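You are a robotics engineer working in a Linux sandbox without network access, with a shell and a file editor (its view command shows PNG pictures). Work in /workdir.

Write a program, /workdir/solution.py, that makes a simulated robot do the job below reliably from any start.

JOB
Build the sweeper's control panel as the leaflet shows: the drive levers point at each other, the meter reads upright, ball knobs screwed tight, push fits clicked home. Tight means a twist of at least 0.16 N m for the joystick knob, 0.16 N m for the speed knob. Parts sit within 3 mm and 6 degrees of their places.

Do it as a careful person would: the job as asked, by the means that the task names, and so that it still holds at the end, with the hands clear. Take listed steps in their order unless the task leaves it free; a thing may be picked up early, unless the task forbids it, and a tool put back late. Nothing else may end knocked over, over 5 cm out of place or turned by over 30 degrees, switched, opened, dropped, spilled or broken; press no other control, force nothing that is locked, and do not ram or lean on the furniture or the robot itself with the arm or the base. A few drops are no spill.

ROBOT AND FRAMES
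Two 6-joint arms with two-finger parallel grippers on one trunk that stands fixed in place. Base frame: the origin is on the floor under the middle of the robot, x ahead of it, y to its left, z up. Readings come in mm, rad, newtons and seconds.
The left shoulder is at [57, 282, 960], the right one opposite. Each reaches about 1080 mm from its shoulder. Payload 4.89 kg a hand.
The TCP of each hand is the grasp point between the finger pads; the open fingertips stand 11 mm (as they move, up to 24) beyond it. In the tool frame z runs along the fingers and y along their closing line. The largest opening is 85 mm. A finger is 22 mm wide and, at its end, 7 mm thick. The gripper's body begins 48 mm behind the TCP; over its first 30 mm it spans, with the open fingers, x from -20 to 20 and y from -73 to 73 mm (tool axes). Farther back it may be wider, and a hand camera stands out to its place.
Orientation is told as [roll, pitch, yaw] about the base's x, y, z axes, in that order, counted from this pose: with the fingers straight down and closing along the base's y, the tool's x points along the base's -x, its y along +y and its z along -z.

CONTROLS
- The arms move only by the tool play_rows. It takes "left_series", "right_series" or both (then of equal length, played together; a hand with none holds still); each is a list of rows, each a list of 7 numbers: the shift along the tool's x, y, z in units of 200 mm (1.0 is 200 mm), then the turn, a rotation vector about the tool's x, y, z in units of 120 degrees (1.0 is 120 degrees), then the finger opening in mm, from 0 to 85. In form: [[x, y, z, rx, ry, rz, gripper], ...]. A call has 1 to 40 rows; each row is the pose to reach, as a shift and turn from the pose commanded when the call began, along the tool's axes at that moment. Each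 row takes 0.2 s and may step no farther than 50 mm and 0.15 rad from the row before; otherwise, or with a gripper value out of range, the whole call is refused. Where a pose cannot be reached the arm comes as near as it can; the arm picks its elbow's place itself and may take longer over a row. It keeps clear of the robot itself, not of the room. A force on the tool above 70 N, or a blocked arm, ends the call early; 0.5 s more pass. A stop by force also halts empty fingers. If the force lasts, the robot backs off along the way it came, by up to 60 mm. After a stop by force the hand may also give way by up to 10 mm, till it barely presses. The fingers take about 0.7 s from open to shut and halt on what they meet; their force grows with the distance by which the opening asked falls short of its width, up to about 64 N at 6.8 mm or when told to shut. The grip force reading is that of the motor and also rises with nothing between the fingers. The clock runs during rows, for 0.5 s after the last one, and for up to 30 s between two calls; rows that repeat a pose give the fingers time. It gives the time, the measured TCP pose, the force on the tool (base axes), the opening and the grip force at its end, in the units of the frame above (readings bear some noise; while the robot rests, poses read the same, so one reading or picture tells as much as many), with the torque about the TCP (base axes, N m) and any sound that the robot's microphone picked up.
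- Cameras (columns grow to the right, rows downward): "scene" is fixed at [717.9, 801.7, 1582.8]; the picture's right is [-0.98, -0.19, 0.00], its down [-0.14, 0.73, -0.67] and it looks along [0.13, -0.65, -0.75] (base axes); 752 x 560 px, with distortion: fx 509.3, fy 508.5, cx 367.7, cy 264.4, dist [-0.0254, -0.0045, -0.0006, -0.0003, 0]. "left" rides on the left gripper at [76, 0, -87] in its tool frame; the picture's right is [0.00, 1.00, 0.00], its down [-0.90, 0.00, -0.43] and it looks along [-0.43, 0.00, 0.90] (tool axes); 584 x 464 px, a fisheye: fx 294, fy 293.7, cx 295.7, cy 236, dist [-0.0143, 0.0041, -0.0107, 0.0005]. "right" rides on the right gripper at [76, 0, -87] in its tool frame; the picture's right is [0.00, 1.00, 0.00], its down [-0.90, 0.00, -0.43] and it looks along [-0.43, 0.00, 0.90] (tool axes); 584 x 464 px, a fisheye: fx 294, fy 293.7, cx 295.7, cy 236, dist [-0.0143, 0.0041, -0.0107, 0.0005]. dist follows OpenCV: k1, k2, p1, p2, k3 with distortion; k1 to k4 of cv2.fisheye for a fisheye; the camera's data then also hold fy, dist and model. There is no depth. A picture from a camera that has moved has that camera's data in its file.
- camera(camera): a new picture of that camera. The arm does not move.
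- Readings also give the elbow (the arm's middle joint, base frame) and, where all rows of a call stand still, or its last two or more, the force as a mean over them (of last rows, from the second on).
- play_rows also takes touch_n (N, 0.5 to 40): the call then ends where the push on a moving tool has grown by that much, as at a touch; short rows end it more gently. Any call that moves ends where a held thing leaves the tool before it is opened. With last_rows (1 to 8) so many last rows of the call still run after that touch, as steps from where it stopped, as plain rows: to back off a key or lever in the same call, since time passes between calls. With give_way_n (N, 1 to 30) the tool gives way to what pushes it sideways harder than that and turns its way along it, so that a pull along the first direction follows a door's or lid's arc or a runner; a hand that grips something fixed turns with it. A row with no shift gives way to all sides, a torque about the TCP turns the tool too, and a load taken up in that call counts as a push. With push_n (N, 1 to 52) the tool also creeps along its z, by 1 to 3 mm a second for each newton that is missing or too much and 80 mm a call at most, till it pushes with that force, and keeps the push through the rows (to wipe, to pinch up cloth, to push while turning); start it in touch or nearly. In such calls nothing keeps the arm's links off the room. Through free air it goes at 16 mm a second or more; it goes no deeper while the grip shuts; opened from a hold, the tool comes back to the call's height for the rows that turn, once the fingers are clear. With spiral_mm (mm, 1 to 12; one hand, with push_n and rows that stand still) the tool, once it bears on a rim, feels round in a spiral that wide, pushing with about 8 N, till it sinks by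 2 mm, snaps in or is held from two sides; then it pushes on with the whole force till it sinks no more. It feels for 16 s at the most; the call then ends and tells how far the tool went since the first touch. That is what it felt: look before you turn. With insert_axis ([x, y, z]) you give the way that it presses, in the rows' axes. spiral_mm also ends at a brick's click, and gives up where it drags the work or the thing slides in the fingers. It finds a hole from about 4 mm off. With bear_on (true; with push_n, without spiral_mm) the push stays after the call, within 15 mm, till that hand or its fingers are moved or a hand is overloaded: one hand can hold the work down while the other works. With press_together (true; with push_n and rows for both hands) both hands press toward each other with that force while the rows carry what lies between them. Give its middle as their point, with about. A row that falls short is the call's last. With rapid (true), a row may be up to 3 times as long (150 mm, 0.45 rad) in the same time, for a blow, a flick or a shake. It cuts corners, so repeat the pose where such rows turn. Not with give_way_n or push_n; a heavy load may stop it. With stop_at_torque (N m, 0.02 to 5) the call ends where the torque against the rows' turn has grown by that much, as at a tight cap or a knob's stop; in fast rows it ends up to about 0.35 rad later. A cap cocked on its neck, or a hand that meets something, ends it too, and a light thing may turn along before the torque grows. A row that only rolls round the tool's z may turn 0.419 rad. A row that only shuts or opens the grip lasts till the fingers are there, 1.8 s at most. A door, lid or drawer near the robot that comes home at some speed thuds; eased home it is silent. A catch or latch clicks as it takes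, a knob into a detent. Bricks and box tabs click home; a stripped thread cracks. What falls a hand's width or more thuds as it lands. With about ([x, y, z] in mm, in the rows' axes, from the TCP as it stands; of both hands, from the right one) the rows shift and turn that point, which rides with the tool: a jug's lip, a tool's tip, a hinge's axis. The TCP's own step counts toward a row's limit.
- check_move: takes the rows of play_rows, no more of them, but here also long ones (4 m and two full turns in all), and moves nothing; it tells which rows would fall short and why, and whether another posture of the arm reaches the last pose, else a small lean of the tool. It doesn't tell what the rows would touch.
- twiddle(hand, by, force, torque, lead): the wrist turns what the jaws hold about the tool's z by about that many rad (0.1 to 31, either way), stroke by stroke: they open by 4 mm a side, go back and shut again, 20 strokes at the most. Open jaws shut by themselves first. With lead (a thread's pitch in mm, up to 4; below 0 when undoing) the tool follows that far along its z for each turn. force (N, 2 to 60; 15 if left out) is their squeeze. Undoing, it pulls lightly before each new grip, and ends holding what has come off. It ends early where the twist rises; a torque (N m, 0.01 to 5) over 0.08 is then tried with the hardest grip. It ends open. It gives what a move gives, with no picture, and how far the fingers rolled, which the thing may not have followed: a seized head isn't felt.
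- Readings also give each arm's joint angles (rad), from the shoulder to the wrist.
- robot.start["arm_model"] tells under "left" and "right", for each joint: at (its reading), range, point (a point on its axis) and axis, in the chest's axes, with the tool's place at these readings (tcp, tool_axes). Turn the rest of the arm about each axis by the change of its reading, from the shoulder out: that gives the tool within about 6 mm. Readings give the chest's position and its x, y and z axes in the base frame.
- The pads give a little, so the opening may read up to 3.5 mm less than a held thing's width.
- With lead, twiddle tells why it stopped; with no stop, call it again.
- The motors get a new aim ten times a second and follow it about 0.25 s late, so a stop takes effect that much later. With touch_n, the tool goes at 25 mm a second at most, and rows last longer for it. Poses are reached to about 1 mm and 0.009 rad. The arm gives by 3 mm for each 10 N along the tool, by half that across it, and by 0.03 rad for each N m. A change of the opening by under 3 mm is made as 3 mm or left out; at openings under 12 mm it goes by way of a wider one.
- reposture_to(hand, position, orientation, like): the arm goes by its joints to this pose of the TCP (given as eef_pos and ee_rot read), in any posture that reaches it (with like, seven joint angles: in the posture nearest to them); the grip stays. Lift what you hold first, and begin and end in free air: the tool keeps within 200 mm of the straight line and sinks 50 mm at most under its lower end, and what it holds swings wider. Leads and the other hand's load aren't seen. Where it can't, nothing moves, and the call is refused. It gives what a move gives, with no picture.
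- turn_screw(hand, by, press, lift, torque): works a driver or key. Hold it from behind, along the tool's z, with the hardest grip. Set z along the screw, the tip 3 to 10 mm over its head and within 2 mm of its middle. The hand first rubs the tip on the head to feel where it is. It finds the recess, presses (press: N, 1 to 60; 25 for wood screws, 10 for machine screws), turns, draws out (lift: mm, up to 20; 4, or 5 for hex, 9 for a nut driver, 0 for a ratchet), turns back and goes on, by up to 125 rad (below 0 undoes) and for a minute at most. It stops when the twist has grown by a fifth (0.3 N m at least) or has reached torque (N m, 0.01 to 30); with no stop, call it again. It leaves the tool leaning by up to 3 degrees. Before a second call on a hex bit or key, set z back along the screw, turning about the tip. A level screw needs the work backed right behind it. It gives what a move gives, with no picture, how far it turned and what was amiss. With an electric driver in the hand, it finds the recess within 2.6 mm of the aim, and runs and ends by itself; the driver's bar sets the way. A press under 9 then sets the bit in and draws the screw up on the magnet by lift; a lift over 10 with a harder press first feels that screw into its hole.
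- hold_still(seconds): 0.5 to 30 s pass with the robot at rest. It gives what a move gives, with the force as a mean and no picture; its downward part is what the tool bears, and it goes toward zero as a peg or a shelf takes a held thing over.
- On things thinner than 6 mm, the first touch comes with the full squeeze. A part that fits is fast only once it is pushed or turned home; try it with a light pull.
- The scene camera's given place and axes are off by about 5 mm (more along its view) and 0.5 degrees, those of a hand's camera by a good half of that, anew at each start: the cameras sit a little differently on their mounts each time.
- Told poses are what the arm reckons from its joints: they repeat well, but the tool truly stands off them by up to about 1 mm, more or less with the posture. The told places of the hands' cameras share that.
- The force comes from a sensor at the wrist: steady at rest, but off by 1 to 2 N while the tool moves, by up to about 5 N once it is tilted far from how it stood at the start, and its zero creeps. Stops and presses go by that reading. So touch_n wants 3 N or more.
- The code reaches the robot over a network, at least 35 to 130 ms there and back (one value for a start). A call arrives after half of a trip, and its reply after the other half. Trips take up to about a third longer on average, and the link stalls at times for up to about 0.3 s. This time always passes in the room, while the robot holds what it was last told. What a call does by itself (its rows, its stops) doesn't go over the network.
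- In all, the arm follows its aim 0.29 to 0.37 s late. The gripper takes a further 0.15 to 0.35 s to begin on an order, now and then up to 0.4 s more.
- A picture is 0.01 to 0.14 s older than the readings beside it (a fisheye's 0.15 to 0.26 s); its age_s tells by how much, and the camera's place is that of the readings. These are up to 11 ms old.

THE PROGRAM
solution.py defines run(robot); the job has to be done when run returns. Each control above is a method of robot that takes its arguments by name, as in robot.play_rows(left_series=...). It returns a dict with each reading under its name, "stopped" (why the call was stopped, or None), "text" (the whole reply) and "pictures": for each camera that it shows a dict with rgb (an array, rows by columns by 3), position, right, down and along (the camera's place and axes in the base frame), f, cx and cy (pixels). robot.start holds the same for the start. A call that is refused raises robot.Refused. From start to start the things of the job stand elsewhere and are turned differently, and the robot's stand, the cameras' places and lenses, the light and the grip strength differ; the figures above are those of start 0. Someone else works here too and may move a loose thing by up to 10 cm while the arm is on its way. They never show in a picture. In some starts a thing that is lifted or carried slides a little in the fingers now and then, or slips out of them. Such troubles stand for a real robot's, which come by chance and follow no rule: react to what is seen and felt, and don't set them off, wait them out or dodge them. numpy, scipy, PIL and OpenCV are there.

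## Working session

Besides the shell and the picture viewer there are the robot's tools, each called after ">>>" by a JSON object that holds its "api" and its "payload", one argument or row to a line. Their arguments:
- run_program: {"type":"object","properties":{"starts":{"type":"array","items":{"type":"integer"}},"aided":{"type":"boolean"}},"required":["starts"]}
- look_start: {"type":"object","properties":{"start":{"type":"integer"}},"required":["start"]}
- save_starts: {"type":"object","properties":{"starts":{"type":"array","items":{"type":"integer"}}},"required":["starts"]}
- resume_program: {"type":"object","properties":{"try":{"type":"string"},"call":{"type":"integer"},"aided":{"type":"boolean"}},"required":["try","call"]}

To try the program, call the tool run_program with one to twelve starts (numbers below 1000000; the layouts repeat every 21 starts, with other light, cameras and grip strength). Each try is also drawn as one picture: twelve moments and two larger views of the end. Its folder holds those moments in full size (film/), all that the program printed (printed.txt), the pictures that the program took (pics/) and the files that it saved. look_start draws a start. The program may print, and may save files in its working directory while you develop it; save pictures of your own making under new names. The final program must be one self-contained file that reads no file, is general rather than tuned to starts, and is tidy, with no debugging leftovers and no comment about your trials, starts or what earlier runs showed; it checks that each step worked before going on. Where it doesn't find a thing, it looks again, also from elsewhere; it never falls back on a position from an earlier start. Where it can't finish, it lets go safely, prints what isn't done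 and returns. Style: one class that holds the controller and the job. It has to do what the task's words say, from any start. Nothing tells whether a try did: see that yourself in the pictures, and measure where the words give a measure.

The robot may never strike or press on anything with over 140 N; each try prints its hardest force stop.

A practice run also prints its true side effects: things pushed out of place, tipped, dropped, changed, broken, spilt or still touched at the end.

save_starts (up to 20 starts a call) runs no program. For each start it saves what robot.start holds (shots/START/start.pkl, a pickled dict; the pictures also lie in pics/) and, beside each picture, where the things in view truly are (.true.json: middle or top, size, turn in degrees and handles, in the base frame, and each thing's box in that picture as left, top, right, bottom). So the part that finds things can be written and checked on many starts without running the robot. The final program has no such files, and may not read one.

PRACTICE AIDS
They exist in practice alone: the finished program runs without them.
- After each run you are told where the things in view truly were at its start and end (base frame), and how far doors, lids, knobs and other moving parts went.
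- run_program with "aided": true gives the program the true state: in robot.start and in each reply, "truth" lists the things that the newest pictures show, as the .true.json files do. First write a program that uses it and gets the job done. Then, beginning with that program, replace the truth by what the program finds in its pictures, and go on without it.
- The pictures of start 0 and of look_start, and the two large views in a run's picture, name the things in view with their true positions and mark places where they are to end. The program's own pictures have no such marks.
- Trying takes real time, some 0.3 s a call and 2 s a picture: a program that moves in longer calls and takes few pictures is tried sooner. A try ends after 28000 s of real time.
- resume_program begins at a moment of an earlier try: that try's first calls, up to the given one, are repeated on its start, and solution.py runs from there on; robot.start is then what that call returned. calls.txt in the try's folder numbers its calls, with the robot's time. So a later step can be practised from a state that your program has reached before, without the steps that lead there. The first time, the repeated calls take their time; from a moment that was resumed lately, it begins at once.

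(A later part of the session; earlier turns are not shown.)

```bash
cd /workdir/dev; cat src/40_pictures.py src/45_finding.py src/47_searching.py
```

```text
# ---------------------------------------------------------------- pictures

def in_pixels(view, points):
    """Projects points of the base frame through the fisheye lens."""
    c = (np.asarray(points, float) - view.pose[:3, 3]) @ view.pose[:3, :3]
    radial = np.hypot(c[..., 0], c[..., 1]) + 1e-9
    angle = np.minimum(np.arctan2(radial, c[..., 2]), 1.35)
    a2, k = angle * angle, view.dist
    scale = angle * (1 + a2 * (k[0] + a2 * (k[1] + a2 * (k[2] + a2 * k[3])))) / radial
    return c[..., :2] * scale[..., None] * view.focal + view.centre


def sample(image, pixels):
    """The image's values at these pixels, in their arrangement."""
    flat = np.asarray(pixels, np.float32).reshape(-1, 2)
    grid = np.resize(flat, (len(flat) // 512 + 1, 512, 2))
    values = cv2.remap(image, grid, None, cv2.INTER_LINEAR).reshape(-1, *image.shape[2:])
    return values[:len(flat)].reshape(*np.shape(pixels)[:-1], *image.shape[2:])


def draw_hull(mask, view, points, value=1):
    """Marks where a convex body lies in a picture."""
    corners = points[cv2.convexHull(in_pixels(view, points).astype(np.float32), returnPoints=False).ravel()]
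    between = corners[:, None] + (np.roll(corners, -1, 0) - corners)[:, None] * np.linspace(0, 0.8, 5)[:, None]
    cv2.fillPoly(mask, [np.round(in_pixels(view, between).reshape(-1, 2) * 8).astype(np.int32)], value, shift=3)


def hidden_by(view, things, counts=lambda piece, T: True):
    """The picture's blind places: its rim, the gripper and what counts of these (shape, pose) pairs."""
    mask = np.zeros(view.blind.shape, np.uint8)
    for body, T in things:
        for piece in body.solids:
            points = carry(T, piece.points)
            if unit(points.mean(0) - view.pose[:3, 3]) @ view.pose[:3, 2] > 0.3 and counts(piece, T):
                draw_hull(mask, view, points)
    return np.maximum(view.blind, cv2.dilate(mask, np.ones((5, 5), np.uint8)))


def shown(blind, pixels):
    return sample(1.0 - blind.astype(np.float32), pixels) > 0.99


def tints(rgb):
    """Log brightness, red over green and green over blue of white-balanced colours."""
    total = rgb.sum(-1)
    return np.stack([np.log(total / 3 + 0.03), (rgb[..., 0] - rgb[..., 1]) / (total + 0.2),
                     (rgb[..., 1] - rgb[..., 2]) / (total + 0.2)], -1)


def make_view(picture, tool, opening, mount, white):
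    """A picture with its camera's corrected pose, its blind places and its balanced colours."""
    told = frame(picture["position"], np.column_stack([picture["right"], picture["down"], picture["along"]]))
    view = Record(told=told, pose=told @ mount_error(mount), tool=tool, dist=picture["dist"], raw=picture["rgb"],
                  focal=np.array([picture["f"], picture["fy"]]), centre=np.array([picture["cx"], picture["cy"]]))
    rows, columns = np.indices(view.raw.shape[:2])
    blind = (np.hypot(columns - view.centre[0], rows - view.centre[1]) > 0.985 * view.focal[0]).astype(np.uint8)
    blind[:3], blind[-3:], blind[:, :3], blind[:, -3:] = 1, 1, 1, 1
    for hull in gripper_hulls(opening):
        draw_hull(blind, view, carry(tool, hull))
    view.blind = cv2.dilate(blind, np.ones((7, 7), np.uint8))
    balance(view, white)
    return view


def mount_error(mount):
    return frame(mount[:3], turn(mount[3:] / 200))


def balance(view, white):
    view.rgb = (view.raw / white).astype(np.float32)
    view.tint = tints(cv2.GaussianBlur(view.rgb, (0, 0), 0.9))
    view.likeness = {}


def unlikeness(tint, colour):
    """How far tints lie outside a colour's range, in units of its slack."""
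    low, high, slack = COLOURS[colour]
    return np.linalg.norm((tint - np.clip(tint, low, high)) / slack, axis=-1)


def likeness(view, colour):
    if colour not in view.likeness:
        view.likeness[colour] = (1 / (1 + unlikeness(view.tint, colour) ** 2)).astype(np.float32)
    return view.likeness[colour]


def in_sight(view, body, T, blind, points):
    """Which points of a shape no other thing hides."""
    keep = shown(blind, in_pixels(view, carry(T, points))) & (points[:, 2] > body.floor)
    for box, X in body.boxes:
        eye = carry(inverse(X), view.pose[:3, 3])
        rays = carry(inverse(X) @ T, points) - eye
        keep &= first_hit(box, eye, unit(rays))[1] > np.linalg.norm(rays, axis=1) - 1
    return keep


def outline(view, body, T, blind, spacing=3.0):
    """Points on the edges of a shape that the camera sees between two colours, in the shape's frame."""
    eye = carry(inverse(T), view.pose[:3, 3])
    normals, (one, other) = body.planes[:, :3], body.sides.T
    facing = normals @ eye + body.planes[:, 3] > 0
    showing = facing & (lit(normals, unit(eye - body.middle), T[2, :3]) | (body.colours[:-1] != "metal").repeat(body.faces))
    rim = facing[one] != facing[other]
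    edges = np.flatnonzero((showing[one] != showing[other]) & (rim | ((normals[one] * normals[other]).sum(1) < 0.5)))
    start, run = body.ends[edges, 0], body.ends[edges, 1] - body.ends[edges, 0]
    pixel = np.linalg.norm(start + run / 2 - eye, axis=1) / view.focal[0]
    sight = unit(start + run / 2 - eye)
    length = np.cumsum(np.linalg.norm(np.cross(run, sight), axis=1) / pixel)
    marks = np.arange(spacing / 2, length[-1] if len(edges) else 0, spacing)
    index = np.searchsorted(length, marks)
    before = np.r_[0, length][index]
    points = start[index] + run[index] * ((marks - before) / (length[index] - before))[:, None]
    keep = in_sight(view, body, T, blind, points) if len(points) else []
    points, index = points[keep], index[keep]
    sides = body.sides[edges[index]]
    front, back = normals[np.where(showing[sides[:, :1]], sides, sides[:, ::-1]).T]
    out = unit(np.cross(run[index], points - eye))
    out *= np.sign((out * (back - front * (front * back).sum(1, keepdims=True))).sum(1))[:, None]
    nudge, depth = out * pixel[index, None], np.linalg.norm(points - eye, axis=1)
    colour = body.colours[body.owner[edges[index]]]
    inner, inner_depth = first_hit(body, eye, unit(points - 0.8 * nudge - eye))
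    outer, outer_depth = first_hit(body, eye, unit(points + 1.5 * nudge - eye))
    keep = (body.colours[inner] == colour) & ~np.isin(colour, UNSEEN) & np.where(
        rim[edges[index]], (body.colours[outer] != colour) & (outer_depth > depth - 3), inner_depth > depth - 3)
    return Record(points=points[keep], along=unit(run[index][keep]), out=out[keep], colour=colour[keep])


def edge_normals(view, edge, T):
    at = in_pixels(view, carry(T, edge.points))
    along = unit(in_pixels(view, carry(T, edge.points + 0.3 * edge.along)) - at)
    normal = along[:, ::-1] * [1, -1]
    normal *= np.sign((normal * (in_pixels(view, carry(T, edge.points + 0.3 * edge.out)) - at)).sum(1))[:, None]
    return at, along, normal


def find_edges(view, edge, T, reach):
    """Looks across each outline point for the edge where its colour ends; gives pixels, normals and which were found."""
    at, along, normal = edge_normals(view, edge, T)
    steps = np.arange(-reach - 2.5, reach + 2.6, 0.5)
    across = at[:, None] + steps[:, None] * normal[:, None]
    profile = sum(sample(view.rgb, across + k * along[:, None]) for k in (-1.2, 0, 1.2)) / 3
    smooth = gaussian_filter1d(profile, 1.5, axis=1)
    strength = np.linalg.norm(gaussian_filter1d(profile, 1.5, axis=1, order=1), axis=2)
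    tint, away = tints(smooth), np.zeros(strength.shape)
    for colour in set(edge.colour):
        away[edge.colour == colour] = unlikeness(tint[edge.colour == colour], colour)
    inside, outside = away[:, :-8], away[:, 8:]
    before, here, after = strength[:, 3:-5], strength[:, 4:-4], strength[:, 5:-3]
    steps = steps[4:-4]
    merit = (np.minimum(here / smooth.mean(2)[:, 4:-4].clip(0.15), 0.25) * np.clip(outside - inside + 0.15, 0, 1)
             / (1 + 0.25 * inside ** 2) / (1 + (steps / (reach + 1)) ** 2) * (here >= before) * (here > after))
    pick = np.arange(len(at)), merit.argmax(1)
    curve = np.minimum(before[pick] - 2 * here[pick] + after[pick], -1e-9)
    offset = steps[pick[1]] + np.clip(0.25 * (before[pick] - after[pick]) / curve, -0.5, 0.5)
    return at + offset[:, None] * normal, normal, merit[pick] > 0.006


def nudged(T, change, pivot):
    """A pose after a shift (mm) and a turn (degrees) about a pivot, both along the base's axes."""
    R = turn(np.radians(change[3:]))
    return frame(pivot + change[:3] + R @ (T[:3, 3] - pivot), R @ T[:3, :3])


def fit_edges(views, body, place, count, reaches, blinds, spacing):
    """Finds the values for which a shape's outline lies on the pictures' edges.

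    place(values) gives the shape's pose and sets the views' poses; each value's standard deviation is 1. The
    result tells the pose, how many outline points are in view and what share of them lie on an edge.
    """
    values = np.zeros(count)
    result = Record(pose=place(values), values=values, seen=0, support=0.0, spread=np.eye(count))
    for reach in reaches:
        edges = [outline(view, body, result.pose, blind, spacing) for view, blind in zip(views, blinds)]
        found = [(view, edge.points, *find_edges(view, edge, result.pose, reach))
                 for view, edge in zip(views, edges) if len(edge.points)]
        if not found:
            break

        def misfit(trial):
            T = place(trial)
            return np.concatenate([((in_pixels(view, carry(T, points[ok])) - target[ok]) * normal[ok]).sum(1)
                                   for view, points, target, normal, ok in found])

        error = misfit(values)
        slope = np.column_stack([(misfit(values + d) - error) * 100 for d in np.eye(count) / 100])
        for width in (reach, reach / 2, reach / 3, 0.7):
            weight = 0.4 / (1 + (error / width) ** 2) ** 2
            spread = np.linalg.inv(slope.T @ (slope * weight[:, None]) + np.eye(count))
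            values = values - spread @ (slope.T @ (weight * error) + values)
            error = misfit(values)
        seen = sum(len(edge.points) for edge in edges)
        result = Record(pose=place(values), values=values, seen=seen, spread=spread,
                        support=np.exp(-0.5 * (error / 0.9) ** 2).sum() / seen)
    return result


def fit_pose(views, body, T, freedom, reaches=(6, 3, 2), blinds=None, pivot=None, spacing=3.0):
    """Moves a shape from T onto its edges; the columns of freedom are the likely changes (see nudged)."""
    pivot = carry(T, body.middle) if pivot is None else pivot
    return fit_edges(views, body, lambda values: nudged(T, freedom @ values, pivot), freedom.shape[1], reaches,
                     blinds or [view.blind for view in views], spacing)


def fit_mount(views, T):
    """Finds the panel's pose, and with it how the camera truly sits on the hand."""
    def place(values):
        for view in views:
            view.pose = view.told @ mount_error(2 * values[3:])
        return nudged(T, freedoms(10, 10, yaw=3) @ values[:3], T[:3, 3])

    blinds = [hidden_by(view, [(PANEL_STEMS, T)]) for view in views]
    fit = fit_edges(views, PANEL_TOP, place, 9, (10, 6, 3, 2), blinds, 5.0)
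    return fit, 2 * fit.values[3:]


def freedoms(x=0, y=0, z=0, tip=0, yaw=0):
    spread = np.diag([x, y, z, tip, tip, yaw]).astype(float)
    return spread[:, spread.any(0)]




def flat_grid(z, low, high, step):
    """Points of a level plane between two corners; rows run along y."""
    x, y = np.meshgrid(np.arange(low[0], high[0], step), np.arange(low[1], high[1], step), indexing="ij")
    return np.stack([x, y, np.full(x.shape, z)], -1)


def spot_panel(view):
    """The panel's rough pose, from the pattern of its dark holes."""
    step = 2.5
    grid = flat_grid(PANEL_Z, (450, -500), (1200, 500), step)
    pixels = in_pixels(view, grid)
    seen, light = shown(view.blind, pixels).astype(np.float32), sample(view.tint[..., 0], pixels)
    wide, narrow = (cv2.GaussianBlur(light * seen, (0, 0), size / step)
                    / (cv2.GaussianBlur(seen, (0, 0), size / step) + 1e-3) for size in (18, 5))
    spots, best = np.clip(wide - narrow, -0.3, 0.3) * seen, (-np.inf, None)
    for yaw in np.radians(np.arange(-135, -45, 1.0)):
        holes = carry(upright(0, 0, 0, yaw), [(x, y, 0) for x, y, _ in HOLES])[:, :2] / step
        score = sum(np.roll(spots, -np.round(hole).astype(int), (0, 1)) for hole in holes)
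        if score.max() > best[0]:
            best = score.max(), upright(*grid.reshape(-1, 3)[score.argmax()], yaw)
    return best[1]


def panel_colour(view, T):
    """The colour that the grey panel has in a picture."""
    pixels = in_pixels(view, carry(T, flat_grid(0, (-270, -110), (270, 110), 8).reshape(-1, 3)))
    return np.median(sample(view.raw, pixels)[shown(view.blind, pixels)], axis=0)


def templates(body, yaw, step):
    """For each colour of a shape as seen from above a kernel that rewards it inside and blames it round about."""
    reach = step * np.ceil(np.hypot(*np.abs(body.points[:, :2]).max(0)) / step + 5)
    grid = flat_grid(0, (-reach, -reach), (reach + 1, reach + 1), step)
    local, eye = carry(upright(0, 0, 0, -yaw), grid), UP * 1e4
    near = ((local[..., :2] >= body.low[:2]) & (local[..., :2] <= body.high[:2])).all(-1)
    hit = np.full(near.shape, -1)
    hit[near] = first_hit(body, eye, unit(local[near] - eye))[0]
    kernels = {}
    for colour in set(body.colours[hit[hit >= 0]]) - set(UNSEEN):
        inside = (body.colours[hit] == colour).astype(np.uint8)
        if inside.sum() * step ** 2 > 60:
            around = cv2.dilate(inside, np.ones((9, 9), np.uint8)) - cv2.dilate(inside, np.ones((3, 3), np.uint8))
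            kernels[colour] = (inside / inside.sum() - 0.7 * around / around.sum()).astype(np.float32)
    return kernels


def candidates(views, body, foot, level, yaws, low, high, count):
    """The likeliest poses of an upright shape between two corners; level is the height of its outline."""
    step = 2.0
    grid = flat_grid(foot + level, low, high, step)
    pixels = [in_pixels(view, grid) for view in views]
    seen = [shown(view.blind, where) for view, where in zip(views, pixels)]
    maps = {colour: sum(sample(likeness(view, colour), where) * ok for view, where, ok in zip(views, pixels, seen))
            / (sum(seen) + 0.05).astype(np.float32) for colour in set(body.colours[:-1]) - set(UNSEEN)}
    scores = np.array([np.mean([cv2.filter2D(maps[colour], -1, kernel, borderType=cv2.BORDER_CONSTANT)
                                for colour, kernel in templates(body, yaw, step).items()], axis=0) for yaw in yaws])
    best, found = scores.max(0), []
    while len(found) < count and best.max() > 0.12:
        i, j = np.unravel_index(best.argmax(), best.shape)
        found.append(upright(*grid[i, j, :2], foot, yaws[scores[:, i, j].argmax()]))
        local = carry(inverse(found[-1]), grid)[..., :2]
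        best[(np.abs(local) < np.minimum((body.high - body.low)[:2] / 2 + 6, 30)).all(-1)] = 0
    return found


def agreement(views, body, T, blinds=None):
    """How well a shape's colours match those of the pictures, from 0 to 1."""
    totals = {}
    for view, blind in zip(views, blinds or [view.blind for view in views]):
        eye = carry(inverse(T), view.pose[:3, 3])
        rays = unit(body.samples - eye)
        hit, depth = first_hit(body, eye, rays)
        pixels = in_pixels(view, carry(T, body.samples))
        touched = eye + rays * np.minimum(depth, 1e4)[:, None]
        normals = body.planes[np.abs(touched @ body.planes[:, :3].T + body.planes[:, 3]).argmin(1), :3]
        ok = in_sight(view, body, T, blind, body.samples) & (
            lit(normals, unit(eye - body.middle), T[2, :3]) | (body.colours[hit] != "metal"))
        for colour in set(body.colours[hit[ok & (hit >= 0)]]) - set(UNSEEN):
            totals.setdefault(colour, []).extend(sample(likeness(view, colour), pixels[ok & (body.colours[hit] == colour)]))
    means = [np.mean(values) for values in totals.values() if len(values) > 5]
    return float(np.mean(means)) if means else 0.0


def top_of(view, T, height, radius):
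    """Points of a disc on a part's top, in its frame, and the pixels that show them."""
    points = flat_grid(height, (-radius, -radius), (radius, radius), 0.4).reshape(-1, 3)
    points = points[np.linalg.norm(points[:, :2], axis=1) < radius]
    pixels = in_pixels(view, carry(T, points))
    seen = shown(view.blind, pixels)
    return points[seen, :2], pixels[seen]


def turned_to_slot(view, T):
    """The key switch's pose with x along its dark slot."""
    points, pixels = top_of(view, T, 31, 8)
    if len(points) < 1000:
        return T
    light = sample(view.rgb, pixels).mean(1)
    dark = np.clip(0.7 * np.median(light) - light, 1e-9, None)
    (a, b), (_, c) = np.cov(points.T, aweights=dark)
    return T @ upright(0, 0, 0, np.arctan2(2 * b, a - c) / 2)


def turned_to_mark(view, T):
    """The meter's pose with y toward its red mark."""
    points, pixels = top_of(view, T, 33.3, 27)
    red = points[sample(view.tint[..., 1], pixels) > 0.13] if len(points) else []
    if len(red) < 20:
        return T
    x, y = np.median(red, axis=0)
    return T @ upright(0, 0, 0, np.arctan2(-x, y))




def standing_out(view, blind, boxes):
    """For each pixel how much it differs from the face of the box, or the bench, on which it lies; from 0 to 1."""
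    faces, odd = np.zeros(blind.shape, np.uint8), np.zeros(blind.shape, np.float32)
    for number, (body, T) in enumerate(boxes):
        for side, corners in enumerate((body.points, body.points[body.points[:, 2] == body.high[2]])):
            draw_hull(faces, view, carry(T, corners), 1 + 2 * number + side)
    for face in np.unique(faces):
        inside = cv2.erode((faces == face).astype(np.uint8), np.ones((5, 5), np.uint8)) > blind
        if inside.sum() > 100:
            off = view.tint - np.median(view.tint[inside], axis=0)
            for slack in (0.6, 0.3):
                weight = (inside * np.exp(-((off / (slack, 0.03, 0.03)) ** 2).sum(-1))).astype(np.float32)[..., None]
                off = view.tint - cv2.blur(view.tint * weight, (71, 71)) / (cv2.blur(weight, (71, 71))[..., None] + 1e-6)
            odd[inside] = 1 - np.exp(-((off[inside] / (0.22, 0.02, 0.02)) ** 2).sum(-1))
    return odd


def evidence(view, blind, colours, boxes):
    """For each colour a map of how much each pixel speaks for it or against it; then the same under the boxes' tops."""
    odd, lid = standing_out(view, blind, boxes) if set(colours) & set(FAINT) else 1, np.zeros_like(blind)
    for body, T in boxes:
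        draw_hull(lid, view, carry(T, body.points[body.points[:, 2] == body.high[2]]))
    maps = [(likeness(view, colour) * (odd if colour in FAINT else 1) - 0.35) * (1 - blind) for colour in colours]
    maps = [cv2.GaussianBlur(one.astype(np.float32), (0, 0), 1.5) for one in maps]
    return maps + [one * (1 - lid) for one in maps]


def relief(boxes, holes=()):
    """A function that tells the height of the bench and of the boxes on it under points."""
    heights = np.full((2000, 1600), BENCH_Z, np.float32)
    for body, T in boxes:
        corners = carry(T, body.points)
        cv2.fillConvexPoly(heights, cv2.convexHull(np.int32(corners[:, :2] + (0, 1000))), corners[:, 2].max())
    for x, y, radius in holes:
        cv2.circle(heights, (round(x), round(y) + 1000), round(radius + 2), BENCH_Z, -1)
    return lambda points: sample(heights, np.round(points[..., :2]) + (0, 1000))


def rater(views, blinds, body, boxes, ground):
    """Functions that rate points, and poses of a shape, by the colours that the pictures show there."""
    skin, (height, width) = patches(body), blinds[0].shape
    colours, layer = np.unique(skin.colours, return_inverse=True)
    maps = [evidence(view, blind, colours, boxes) for view, blind in zip(views, blinds)]
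    stacks = [np.vstack(some) for some in maps]

    def rate_points(points):
        return sum(sample(np.max(some[:len(colours)], axis=0), in_pixels(view, points)) for view, some in zip(views, maps))

    def rate_poses(R, p, every=1):
        points, total = skin.points[::every] @ R.transpose(0, 2, 1) + p[:, None], 0
        first_row = (layer[::every] + len(colours) * (points[..., 2] < PANEL_Z - 9)) * height
        for view, stack in zip(views, stacks):
            sight = unit(((view.pose[:3, 3] - p)[:, None] @ R)[:, 0] - body.middle)
            facing = sight @ skin.normals[::every].T
            if "metal" in colours:
                facing *= np.where(skin.colours[::every] == "metal", 1.5 * lit(skin.normals[::every], sight, R[:, 2]), 1)
            pixels = in_pixels(view, points).clip(0, (width - 1, height - 1))
            pixels[..., 1] += first_row
            total = total + (sample(stack, pixels) * facing.clip(0)).mean(1)
        over = points[..., 2] - ground(points)
        return total - (over.min(1) - 3).clip(0) / (5 * body.size) - (-over - 2).clip(0, 10).mean(1) / 12

    return rate_points, rate_poses


def search(body, rate_points, rate_poses, ground, low, high, seed):
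    """The likeliest poses of a shape that lies in any way between two corners, as a list for each likely spot.

    Random poses are bettered by random changes, each on its own, and the worst are given up as this goes on.
    """
    chance, extent = np.random.default_rng(seed), body.high - body.low
    leeway = np.minimum(30 / np.sqrt(extent @ extent - extent ** 2), 0.45)

    def anywhere(number):
        return body.samples[chance.integers(len(body.samples), size=number), :, None]

    def best(score, count):
        """The best poses, but not too many from one spot."""
        order = np.argsort(-score)[:1500]
        middles = R[order] @ body.middle + p[order]
        near = np.tril(np.linalg.norm(middles[:, None] - middles, axis=2) < min(0.7 * body.size, 50))
        crowd = (0.5 * near.sum(1) + (near & (R[order, :, 2] @ R[order, :, 2].T > 0.85)).sum(1)) * 0.4 / count
        return order[np.argsort(crowd - score[order])[:count]]

    level, rises = flat_grid(0, low, high, 4.0).reshape(-1, 3), np.arange(4, min(body.size, 110), 6)
    grid = np.vstack([level + UP * (ground(level)[:, None] + rise) for rise in rises])
    weight = np.exp(rate_points(grid) / 0.25 - rises.repeat(len(level)) / 40)
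    R = Rotation.from_quat(chance.normal(size=(10000, 4))).as_matrix()
    p = grid[chance.choice(len(grid), len(R), p=weight / weight.sum())] - (R @ anywhere(len(R)))[..., 0]
    keep = best(rate_poses(R, p, 3), 200)
    for stride, left in zip(np.geomspace(1, 0.15, 36), np.geomspace(200, 14, 36).astype(int)):
        tries = 6 * (600 // len(keep))
        R, p, number = R[keep].repeat(tries, 0), p[keep].repeat(tries, 0), len(keep) * tries
        reach = stride * chance.lognormal(0, 0.8, (number, 1)) * (np.arange(number) % tries > 0)[:, None]
        spin = chance.normal(size=(number, 3)) * (chance.random((number, 3)) < 0.5) * reach * leeway
        spin[1::6] = np.eye(3)[chance.integers(3, size=number // 6)] * chance.uniform(-np.pi, np.pi, (number // 6, 1))
        shift = chance.normal(size=(number, 3)) * (chance.random((number, 3)) < 0.4) * reach * 7
        turned, pivot = R @ turn(spin), anywhere(number)
        R, p = turned, p + (R @ (pivot + shift[..., None]) - turned @ pivot)[..., 0]
        middles = (R @ body.middle + p)[:, :2]
        outside = np.abs(middles - middles.clip(low, high)).sum(1)
        score = (rate_poses(R, p, 1 + (stride > 0.4)) - outside / 100).reshape(-1, tries)
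        winners = score.argmax(1) + tries * np.arange(len(score))
        R, p = R[winners], p[winners]
        keep = best(score.max(1), left)
    spots = []
    for T in map(frame, p[keep], R[keep]):
        for poses in spots:
            if np.linalg.norm(carry(T, body.middle) - carry(poses[0], body.middle)) < min(0.7 * body.size, 50):
                poses += [T] * (len(poses) < 4 and all(unlike(body, T, other) for other in poses))
                break
        else:
            spots.append([T])
    return spots[:3]


def unlike(body, A, B):
    """Whether two poses of a shape differ in more than a turn that leaves it as it looks."""
    return (distance_to(body, carry(inverse(A) @ B, body.skin)).max() > 3.5
            or (A[:3, 2] @ B[:3, 2] < 0.5 and len(set(body.colours)) > 2))


def resting_near(point, lie, rate_poses, ground):
    """The likeliest pose of a shape that rests in this way near a point."""
    poses = np.array([upright(*(point[:2] + shift), ground(point[None])[0], yaw) @ lie
                      for shift in product(range(-6, 7, 3), repeat=2) for yaw in np.radians(np.arange(0, 360, 10))])
    return poses[rate_poses(poses[:, :3, :3], poses[:, :3, 3]).argmax()]


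def turned_to_hole(views, kind, middle):
    """A ball knob's pose by the dark spot of its hole; where none shows, the knob rests on it."""
    height, radius = kind.level, kind.body.high[0]
    poses = [lying(down, kind.level * UP) for down in unit(np.random.default_rng(0).normal(size=(1500, 3)))]
    poses = [shifted(T, middle - carry(T, height * UP)) for T in poses]
    contrast, weight = np.zeros(len(poses)), np.full(len(poses), 0.3)
    for view in views:
        pixels = [in_pixels(view, [carry(T, ring(r, np.zeros(3), sides=10)) for T in poses]) for r in (1.5, radius / 2.6)]
        bore, rim = (sample(view.tint[..., 0], some) for some in pixels)
        facing = -np.array([T[:3, 2] for T in poses]) @ unit(view.pose[:3, 3] - middle)
        share = (facing - 0.25).clip(0) * shown(view.blind, pixels[1]).all(1)
        contrast, weight = contrast + share * (np.percentile(rim, 25, axis=1) - bore.mean(1)), weight + share
    found = poses[(contrast / weight).argmax()]
    return found if (contrast / weight).max() > 0.15 else upright(*(middle - height * UP))
```

```bash
cd /workdir/dev; cat src/50_motion.py src/55_planning.py
```

```text
class Trouble(Exception):
    """A step did not go as planned."""


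class PanelBuilder:
    """The controller and the job."""

    def __init__(self, robot):
        self.robot = robot
        self.state = dict(robot.start)
        self.sounds = ""
        self.arms = {hand: self.read_arm(hand) for hand in HANDS}
        self.opening = {hand: 85.0 for hand in HANDS}
        self.mount = {hand: np.zeros(6) for hand in HANDS}
        self.white = {hand: np.full(3, 128.0) for hand in HANDS}
        self.panel = {hand: None for hand in HANDS}
        self.parts = []
        self.fixtures = {}
        self.held = {hand: None for hand in HANDS}

    # ------------------------------------------------------------ arm model

    def read_arm(self, hand):
        model = self.state["arm_model"][hand]
        chest = frame(self.state["chest position"], np.array(self.state["chest axes"]).T)
        point, tcp = carry(chest, model["point"]), carry(chest, model["tcp"])
        axis = np.array(model["axis"]) @ chest[:3, :3].T
        along = chest[:3, :3] @ np.array(model["tool_axes"][2])
        hand_length = (tcp - point[5]) @ along
        wrist = tcp - hand_length * along
        links = [np.linalg.norm(np.cross(b - a, axis[1])) for a, b in ((point[1], point[3]), (point[3], point[4]))]
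        return Record(base=point[0], offset=(wrist - point[0]) @ axis[1], links=links, hand=hand_length,
                      knuckle=np.linalg.norm(wrist - point[5]), twist=model["range"][6][1])

    def posture(self, hand, p, along):
        """Where the wrist lies for a TCP and a direction of the fingers, and how much reach is left."""
        arm = self.arms[hand]
        wrist = p - arm.hand * along
        d = wrist - arm.base
        bearing = np.arctan2(d[1], d[0]) - np.arcsin(arm.offset / max(np.hypot(d[0], d[1]), abs(arm.offset)))
        ahead = np.array([np.cos(bearing), np.sin(bearing), 0.0])
        across = np.array([-ahead[1], ahead[0], 0.0])
        out = normal_to(along, across)
        knuckle = wrist - arm.knuckle * out
        spare = sum(arm.links) - np.hypot((knuckle - arm.base) @ ahead, knuckle[2] - arm.base[2])
        return Record(wrist=wrist, knuckle=knuckle, ahead=ahead, across=across, out=out,
                      side=normal_to(out, along), spare=spare)

    def forearm(self, hand, at):
        """The forearm's end and the elbow in a posture."""
        arm = self.arms[hand]
        end, (upper, lower) = at.knuckle - arm.offset * at.across, arm.links
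        way, length = unit(end - arm.base), sum(arm.links) - at.spare
        along = (length ** 2 + upper ** 2 - lower ** 2) / (2 * length)
        return end, arm.base + along * way + np.sqrt(max(upper ** 2 - along ** 2, 0)) * normal_to(way, at.across)

    def twist_at(self, hand, T, at=None):
        """The last joint's angle at a pose, whose posture may be given."""
        at = at or self.posture(hand, T[:3, 3], T[:3, 2])
        return np.arctan2(-T[:3, 0] @ at.side, -T[:3, 0] @ at.out)

    def reaches(self, hand, T, spare=3.0):
        """Whether a hand gets to a pose with its wrist well away from its stops and from the forearm."""
        at = self.posture(hand, T[:3, 3], T[:3, 2])
        ahead, outward, down = np.array([at.ahead, SIDE[hand] * at.across, -UP]) @ T[:3, 2]
        return (at.spare >= spare and down >= max(-ahead / 1.2, 0) and -1.6 * down - ahead < outward < 0.95 * down + 0.3 * ahead
                and abs(self.twist_at(hand, T, at)) < (self.arms[hand].twist - 0.06 if ahead < 1.4 * down else 2.2))

    def pose_of(self, hand, p, along, twist):
        """The tool pose with this last joint's angle, drawn in as far as the arm's reach asks for."""
        along = unit(along)
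        at = self.posture(hand, p, along)
        for _ in range(3):
            if at.spare < 1.9:
                p = p + (at.spare - 2) * at.ahead
                at = self.posture(hand, p, along)
        x = -np.cos(twist) * at.out - np.sin(twist) * at.side
        return frame(p, np.column_stack([x, np.cross(along, x), along]))

    def within_reach(self, hand, T):
        return self.pose_of(hand, T[:3, 3], T[:3, 2], self.twist_at(hand, T))

    # ------------------------------------------------------------ motion

    def tool(self, hand):
        R = Rotation.from_euler("xyz", self.state[hand + "_ee_rot"]).as_matrix() @ FINGERS_DOWN
        return frame(self.state[hand + "_eef_pos"], R)

    def width(self, hand):
        return self.state[hand + "_gripper_width"]

    def force(self, hand):
        return np.array(self.state[hand + "_ft_force"])

    def call(self, control, **arguments):
        reply = getattr(self.robot, control)(**arguments)
        self.state.update(reply)
        self.sounds += " ".join(line for line in reply["text"].splitlines() if line.startswith("heard")) + " "
        return reply

    def play(self, hand, poses, opening=None, **options):
        """Plays one row for each pose; returns why the call was stopped, or None."""
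        if opening is not None:
            self.opening[hand] = float(np.clip(opening, 0, 85))
        back = inverse(self.tool(hand))
        steps = [back @ T for T in poses]
        rows = [[*map(float, S[:3, 3] / 200), *map(float, rotvec_of(S) / np.radians(120)), self.opening[hand]]
                for S in steps]
        stopped = self.call("play_rows", **{hand + "_series": rows}, **options)["stopped"]
        part = self.held[hand]
        if part is not None and not self.gripping(hand):
            part.pose, part.state, self.held[hand] = self.pose_now(part), "lost", None
            raise Trouble("it slipped out of the fingers")
        return stopped

    def gripping(self, hand):
        return self.state[hand + "_grip_force"] > 4 and self.width(hand) > 3

    @staticmethod
    def line(A, B, step=40.0):
        """Poses from A (left out) to B, a row apart."""
        distance, angle = gap(A, B)
        count = max(1, int(np.ceil(max(distance / step, angle / 7.5))))
        spin = rotvec_of(inverse(A) @ B)
        return [frame(A[:3, 3] + (B[:3, 3] - A[:3, 3]) * s, A[:3, :3] @ turn(spin * s))
                for s in np.arange(1, count + 1) / count]

    def sweep(self, hand, A, B, step=40.0):
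        """Like line, but the last joint turns within its range."""
        twists = [self.twist_at(hand, T) for T in (A, B)]
        count = len(self.line(A, B, step))
        while True:
            path = [self.pose_of(hand, A[:3, 3] * (1 - s) + B[:3, 3] * s, A[:3, 2] * (1 - s) + B[:3, 2] * s,
                                 twists[0] * (1 - s) + twists[1] * s)
                    for s in np.linspace(0, 1, count + 1)]
            worst = max(gap(a, b)[1] for a, b in zip(path, path[1:]))
            if worst <= 7.5:
                return path
            count = int(np.ceil(count * worst / 7.4))

    def follow(self, hand, path, opening=None, rest=1):
        """Moves through free air along the poses, and makes sure that the last one is reached."""
        rows, last = [], self.tool(hand)
        for T in path:
            rows += self.line(last, T, 45.0 if self.held[hand] is None else 25.0)
            last = T
        while rows:
            here, count = self.tool(hand), 1
            while count < min(len(rows), 36) and gap(here, rows[count])[1] < 165:
                count += 1
            chunk, rows = rows[:count], rows[count:]
            stopped = self.play(hand, self.line(here, chunk[0], 48.0) + chunk[1:] + chunk[-1:] * (0 if rows else rest),
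                                opening)
            distance, angle = gap(self.tool(hand), chunk[-1])
            if stopped or distance > 15 or angle > 5:
                raise Trouble(f"the {hand} arm did not get through: {stopped or 'it fell short'}")

    def settle(self, hand, T, within=0.7):
        """Takes out what is left of a move's error."""
        for _ in range(2):
            distance, angle = gap(self.tool(hand), T)
            if distance < within and angle < 0.35:
                return
            self.follow(hand, [T])

    def grip(self, hand, opening, rows=3):
        return self.play(hand, [self.tool(hand)] * rows, opening)

    def slide(self, hand, T, touch=8.0):
        """Moves straight to a pose and stops at a touch; tells whether it got there."""
        for _ in range(0, len(self.line(self.tool(hand), T, 5.0)), 38):
            chunk = self.line(self.tool(hand), T, 5.0)[:38]
            if self.play(hand, chunk + chunk[-1:], touch_n=touch):
                return False
        return True

    def push(self, hand, most, travel):
        """Presses down on what the hand touches, harder and harder, and eases off again.

        It ends at a click, at the force most, or where the hand has sunk by travel. Tells whether a click was heard.
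        """
        start, zero, asked = self.tool(hand), self.force(hand)[2], 0.0
        give = (UP + start[2, 2] * start[:3, 2]) / 2
        while ("snap" not in self.sounds and self.force(hand)[2] - zero < most and asked < most + travel
               and start[2, 3] - self.tool(hand)[2, 3] < travel):
            more = 3.5 if asked else 9.0
            asked += more
            if self.play(hand, [shifted(self.tool(hand), -more * give)] * 4):
                return "snap" in self.sounds
        if asked:
            self.play(hand, [shifted(start, asked * give + 2 * (self.tool(hand) - start)[:3, 3])] * 3)
        return "snap" in self.sounds

    # ------------------------------------------------------------ planning

    def boxes(self, hand):
        """The panel, the racks and the key's block, as (shape, pose) pairs."""
        return [(PANEL_BOX, self.panel[hand]), *self.fixtures.values()]

    def obstacles(self, hand, but=None):
        """Everything that is known to stand on the bench."""
        panel = self.panel[hand]
        return [*([] if panel is None else [(PANEL_BOX, panel), (PANEL_STEMS, panel)]), *self.fixtures.values(),
                *((part.kind.body, part.pose) for part in self.parts
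                  if part is not but and part.state not in ("held", "lost"))]

    def hand_spheres(self, hand, T, opening):
        """Spheres that fill the gripper, the wrist and the forearm."""
        at = self.posture(hand, T[:3, 3], T[:3, 2])
        end, elbow = self.forearm(hand, at)
        return np.vstack([placed(T, np.vstack(gripper_spheres(round(opening)))),
                          chain(at.wrist + 45 * T[:3, 2], at.wrist, 48), chain(at.wrist, at.knuckle, 52),
                          chain(at.knuckle, end, 52), chain(end, elbow, 50)])

    def room_at(self, hand, T, opening, things):
        """The room round the hand at a pose, and round what it holds."""
        spheres, part = self.hand_spheres(hand, T, opening), self.held[hand]
        if part is not None:
            spheres = np.vstack([spheres, as_spheres(carry(T @ part.in_hand, part.kind.body.skin), 1.0)])
        return clearance(spheres, things)

    def route(self, hand, B, opening):
        """The lowest free way to a pose, on the first part of which the fingers go to an opening."""
        A, things, width = self.tool(hand), self.obstacles(hand), self.width(hand)
        ends = [(A, self.room_at(hand, A, width, things)), (B, self.room_at(hand, B, max(opening, 0), things))]
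        best = -15, None
        for rise in (-np.inf, 0, 20, 40, 60, 90, 120, 160, 200):
            height = max(A[2, 3], B[2, 3]) + rise
            corners = [A, *(self.within_reach(hand, shifted(T, UP * max(height - T[2, 3], 0))) for T in (A, B)), B]
            legs = [(P, Q) for P, Q in zip(corners, corners[1:]) if max(gap(P, Q)) > 0.5]
            margin = 0.0
            for index, T in enumerate(T for P, Q in legs for T in self.sweep(hand, P, Q, 12.0)):
                room = self.room_at(hand, T, max(opening, width * (index < 16)) if index > 1 else width, things)
                wanted, needed = (min(most, *(there - 1.5 + slope * gap(T, end)[0] for end, there in ends))
                                  for most, slope in ((18, 0.25), (3, 0.02)))
                margin = min(margin, room - wanted if room > needed else -np.inf)
                if margin <= best[0]:
                    break
            if margin > best[0]:
                best = margin, [T for P, Q in legs for T in self.sweep(hand, P, Q)[1:]] + [B]
            if margin >= 0:
                break
        return best[1]

    def travel(self, hand, T, opening=None):
        """Moves to a pose by a free way; where the room is short, the fingers move only once the hand is there."""
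        width = self.width(hand)
        for on_the_way in [opening, None] if opening is not None else [None]:
            path = self.route(hand, T, width if on_the_way is None else min(on_the_way, 85))
            if path is not None:
                self.follow(hand, path, on_the_way)
                if on_the_way != opening:
                    self.grip(hand, opening)
                return
        raise Trouble(f"there is no free way for the {hand} hand")

    @staticmethod
    def standoff(kind, hold):
        """How far from a hold the hand must draw back for the fingertips to be clear of the part."""
        skin = carry(inverse(hold.pose), kind.body.skin)
        beside = (np.abs(skin[:, 0]) < 22) & (np.abs(skin[:, 1]) < hold.width / 2 + 20)
        return fingertip(hold.width) - skin[beside, 2].min() + (45 if kind.name == "lever" else 14)

    def room_to_grip(self, hand, part, hold, pose, slack):
        """The least room round the fingers on their way to a part at a pose, when they are open by slack."""
        T, things = pose @ hold.pose, self.obstacles(hand, part)
        opening, distance = min(hold.width + slack, 85), self.standoff(part.kind, hold)
        corners = carry(T, list(product((-11, 11), (-hold.width / 2, hold.width / 2), (fingertip(hold.width),))))
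        if clearance(as_spheres(corners), self.boxes(hand)) < 0.7:
            return 0.0
        rises, room = (0, 15, 30, 50, 75, 100, 130), np.inf
        for X, width in ([(backed(T, share * distance), opening) for share in (0, 0.35, 0.7)]
                         + [(shifted(backed(T, distance), UP * rise), opening) for rise in rises]
                         + [(shifted(T, UP * rise), hold.width) for rise in rises]):
            room = min(room, clearance(self.hand_spheres(hand, X, width), things))
            if room < 0:
                break
        return room

    @staticmethod
    def suits(kind, hold):
        """Whether only the pads touch the part in this hold, and the open fingers get to it."""
        itself = [(kind.body, frame(UP * 1000))]
        T, opening = shifted(hold.pose, UP * 1000), round(min(hold.width + PICK_SLACK, 85))
        body, pads = gripper_spheres(round(hold.width))
        wide = np.vstack(gripper_spheres(opening))
        return (clearance(placed(T, body), itself) > 1 and clearance(placed(T, pads), itself) > -1.5
                and all(clearance(placed(backed(T, d), wide), itself) > 3 for d in (0, 12, 24, 36, 48)))

    def pinches(self, part):
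        """Ways to pinch a part however it lies, with the fingertips clear of the ground."""
        kind, found, ground = part.kind, {}, relief(self.boxes(HANDS[0]))
        rolls = (0, -25, 25, -50, 50) if kind.large else (0,)
        for (point, width, axis, along), yaw, roll in product(kind.pinches, range(0, 360, 15), rolls):
            middle, axis, level = carry(part.pose, point), part.pose[:3, :3] @ axis, tool_at(UP, yaw, 0, roll)[:3, 1]
            closing = axis * (axis @ level) if along else level - axis * (axis @ level)
            if np.linalg.norm(closing) < 0.8:
                continue
            y = unit(closing)
            key = point, width, (np.round(y * 8) + 0.0).tobytes()
            if key in found:
                continue
            found[key], down = [], unit(y * y[2] - UP)
            for pitch, share in product(np.radians(np.arange(-60, 61, 10)), (1, 0.6)):
                z = turn(pitch * y) @ down
                R, tip, wide = np.column_stack([np.cross(y, z), y, z]), fingertip(width), (width + PICK_SLACK) / 2 + 7.5
                corners = np.array(list(product((-11, 11), (-wide, -width / 2, width / 2, wide), (0,)))) @ R.T + middle
                free = (corners[:, 2] - ground(corners)).min() + 11 * abs(R[2, 0]) - 1.5
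                aside = min(11, share * free / (2 * abs(R[2, 0]) + 1e-6))
                beyond = min(share * (16 if kind.large else 10), (share * free - aside * abs(R[2, 0])) / -R[2, 2])
                if beyond > 1.3 and aside > 2.5:
                    T = frame(middle + R @ (np.sign(R[2, 0]) * (11 - aside), 0, beyond - tip), R)
                    cost = 25 * (1 + R[2, 2]) + 250 / (beyond * aside + 5) + np.hypot(*np.subtract(point, kind.body.middle)[:2]) / 8
                    found[key].append(Record(pose=inverse(part.pose) @ T, width=width, point=point, cost=cost))
        return [hold for some in found.values() for hold in some]

    def way_out(self, part):
        """How far a part must be lifted to come free."""
        things, body = self.obstacles(HANDS[0], part), part.kind.body
        points = carry(part.pose, np.vstack([body.skin, body.samples]))
        for rise in range(10, 120, 5):
            if clearance(as_spheres(points + UP * rise), things) > 7:
                return rise
        return 45

    def goals(self, hand, step):
        """The places in which a step's part is as the leaflet shows it."""
        return [place(T, step.depth, step.free, step.rest, True)
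                for T in spun(self.panel[hand] @ step.place, step.kind.fold or 24)]

    def free_spots(self, part):
        """A few spots of the bench with room for a part, and for a hand round it."""
        spots, chosen = np.array(FREE_SPOTS), []
        room = np.min([distance_to(body, carry(inverse(T), spots + 15 * UP))
                       for body, T in self.obstacles(HANDS[0], part)], axis=0)
        away = np.linalg.norm(spots - self.middle_of(part), axis=1)
        for spot in spots[np.argsort(away / 30 - np.minimum(room, 70 + part.kind.body.size / 2))]:
            if len(chosen) < 3 and all(np.linalg.norm(spot - other) > 130 for other in chosen):
                chosen.append(spot)
        return chosen

    def vacant(self, part, places):
        """Those of the places in which a part meets nothing."""
        others = [(other.kind.body, other.pose) for other in self.parts if other is not part and other.state != "lost"]
        things = self.obstacles(HANDS[0], part)
        return [spot for spot in places if clearance(as_spheres(carry(spot.pose, part.kind.body.skin) + 12 * UP),
                                                     others if spot.depth else things) > 9]

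    def slots(self, part):
        """The places in which a part stands in the rack or the block that it came in."""
        return self.vacant(part, [place(T, part.kind.hidden) for other in self.parts if other.kind is part.kind
                                  for T in spun(other.slot, 4 if part.kind.name == "lever" else 2)])

    def stands(self, part):
        """Places in which a part stands upright on the bench."""
        return self.vacant(part, [place(T) for spot in self.free_spots(part) for T in spun(frame(spot), 12)])

    def lays(self, part, spots, hold=None):
        """Places on the bench in which a hold leaves a part on its side; without one, it keeps the tilt that it has."""
        body, down = part.kind.body, -self.pose_now(part)[2, :3]
        if hold is not None:
            _, closing, along = hold.pose[:3, :3].T
            down = np.array([0.0, 1.0, 0.0]) if part.kind.large or abs(closing[2]) > 0.9 else unit(np.cross(closing, UP))
            down *= np.sign(down @ along + 1e-9)
        lie = lying(down, body.middle, ((body.points - body.middle) @ down).max())
        poses = [T @ lie for spot in spots for T in spun(frame(spot), 12)]
        return self.vacant(part, [place(T, cost=12 * (1 + T[0, 2]) * (not part.kind.large)) for T in poses])

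    def nests(self, part, hold):
        """Places in which a hold can leave a ball knob more upright than it is: it stays so in a hole of the panel."""
        kind, (_, closing, along), found = part.kind, hold.pose[:3, :3].T, []
        side = unit(np.cross(closing, UP))
        for angle in np.radians([30, 60, 90, 120]):
            down = np.cos(angle) * np.cross(closing, side) + np.sin(angle) * side * np.sign(side @ along)
            lie = lying(down, kind.level * UP)
            for x, y, radius in HOLES[3:7] if tilt_of(lie) < tilt_of(part.pose) - 25 else ():
                nest = carry(self.panel[HANDS[0]], (x, y, np.sqrt(kind.body.high[0] ** 2 - radius ** 2)))
                found += [place(T @ lie, 8, cost=tilt_of(lie) / 2 + 8 * (T @ lie)[0, 2]) for T in spun(frame(nest), 8)]
        return found

    def twist_if_reached(self, hand, T, rise):
        """The last joint's angle (degrees) at a pose, or None unless the hand gets there and this far above it."""
        if all(self.reaches(hand, shifted(T, UP * z)) for z in (0, rise)):
            return np.degrees(self.twist_at(hand, T))
        return None

    def choose_place(self, hand, part, hold, places, twist, most=np.inf):
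        """The cost and the best of the places for a part that comes in this hold, with this twist of the wrist."""
        options, best = [], (most, None)
        for spot in places:
            here = self.twist_if_reached(hand, spot.pose @ hold.pose, spot.depth + 12)
            if here is not None:
                flipped = spot.final and part.kind.fold == 2 and spot.pose[:3, 0] @ part.pose[:3, 0] < 0
                options.append((spot.cost + (abs(here) + abs(twist - here)) / 30 + 10 * flipped, spot))
        for cost, spot in sorted(options, key=lambda option: option[0]):
            if cost >= best[0]:
                break
            room = 2 * self.room_to_grip(hand, part, hold, shifted(spot.pose, UP * spot.free), DROP_SLACK)
            cost += 4 * max(7 - room, 0)
            if room > 2 and cost < best[0]:
                best = cost, spot
        return best

    def choose_hold(self, part, grips, places):
        """The hand, the hold and the place that suit a part best; places(hand, hold) lists the latter."""
        options, best, rise = [], (np.inf, None), self.way_out(part)
        for (rank, hand), hold in product(enumerate(self.hands_for(self.middle_of(part))), grips):
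            T = part.pose @ hold.pose
            twist = self.twist_if_reached(hand, T, rise - 5)
            if twist is not None:
                shunned = sum(distance < 8 and angle < 14 for distance, angle in (gap(T, other) for other in part.shunned))
                options.append((hold.cost + abs(twist) / 30 + 15 * rank + 40 * shunned, hand, hold, twist))
        for cost, hand, hold, twist in sorted(options, key=lambda option: option[0]):
            if cost >= best[0]:
                break
            room = self.room_to_grip(hand, part, hold, part.pose, PICK_SLACK)
            cost += 4 * max(7 - room, 0)
            if room > 2 and cost < best[0] and self.suits(part.kind, hold):
                more, spot = self.choose_place(hand, part, hold, places(hand, hold), twist, best[0] - cost)
                if spot is not None:
                    best = cost + more, Record(hand=hand, hold=hold, place=spot, cost=cost + more)
        return best[1]

    def plan_for(self, part, step):
        """How to bring a part to its place, or else into a better pose for that."""
        kind, goals = part.kind, {hand: self.goals(hand, step) for hand in HANDS}
        if kind.large or tilt_of(part.pose) < 12:
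            plan = self.choose_hold(part, kind.holds, lambda hand, hold: goals[hand])
            if plan is not None:
                return plan
        topples, spots = kind.name in ("key", "lever"), self.free_spots(part)
        grips, stands = self.pinches(part), self.slots(part) if topples else self.stands(part)
        elsewhere = self.lays(part, spots)
        ways = [lambda hand, hold: goals[hand]] * (topples or part.step is not None) + [
            lambda hand, hold: stands,
            lambda hand, hold: self.nests(part, hold) if kind.ball else self.lays(part, spots, hold),
            lambda hand, hold: elsewhere]
        for places in ways:
            plan = self.choose_hold(part, grips, places)
            if plan is not None:
                return plan
        raise Trouble("no hold suits it as it lies")
```

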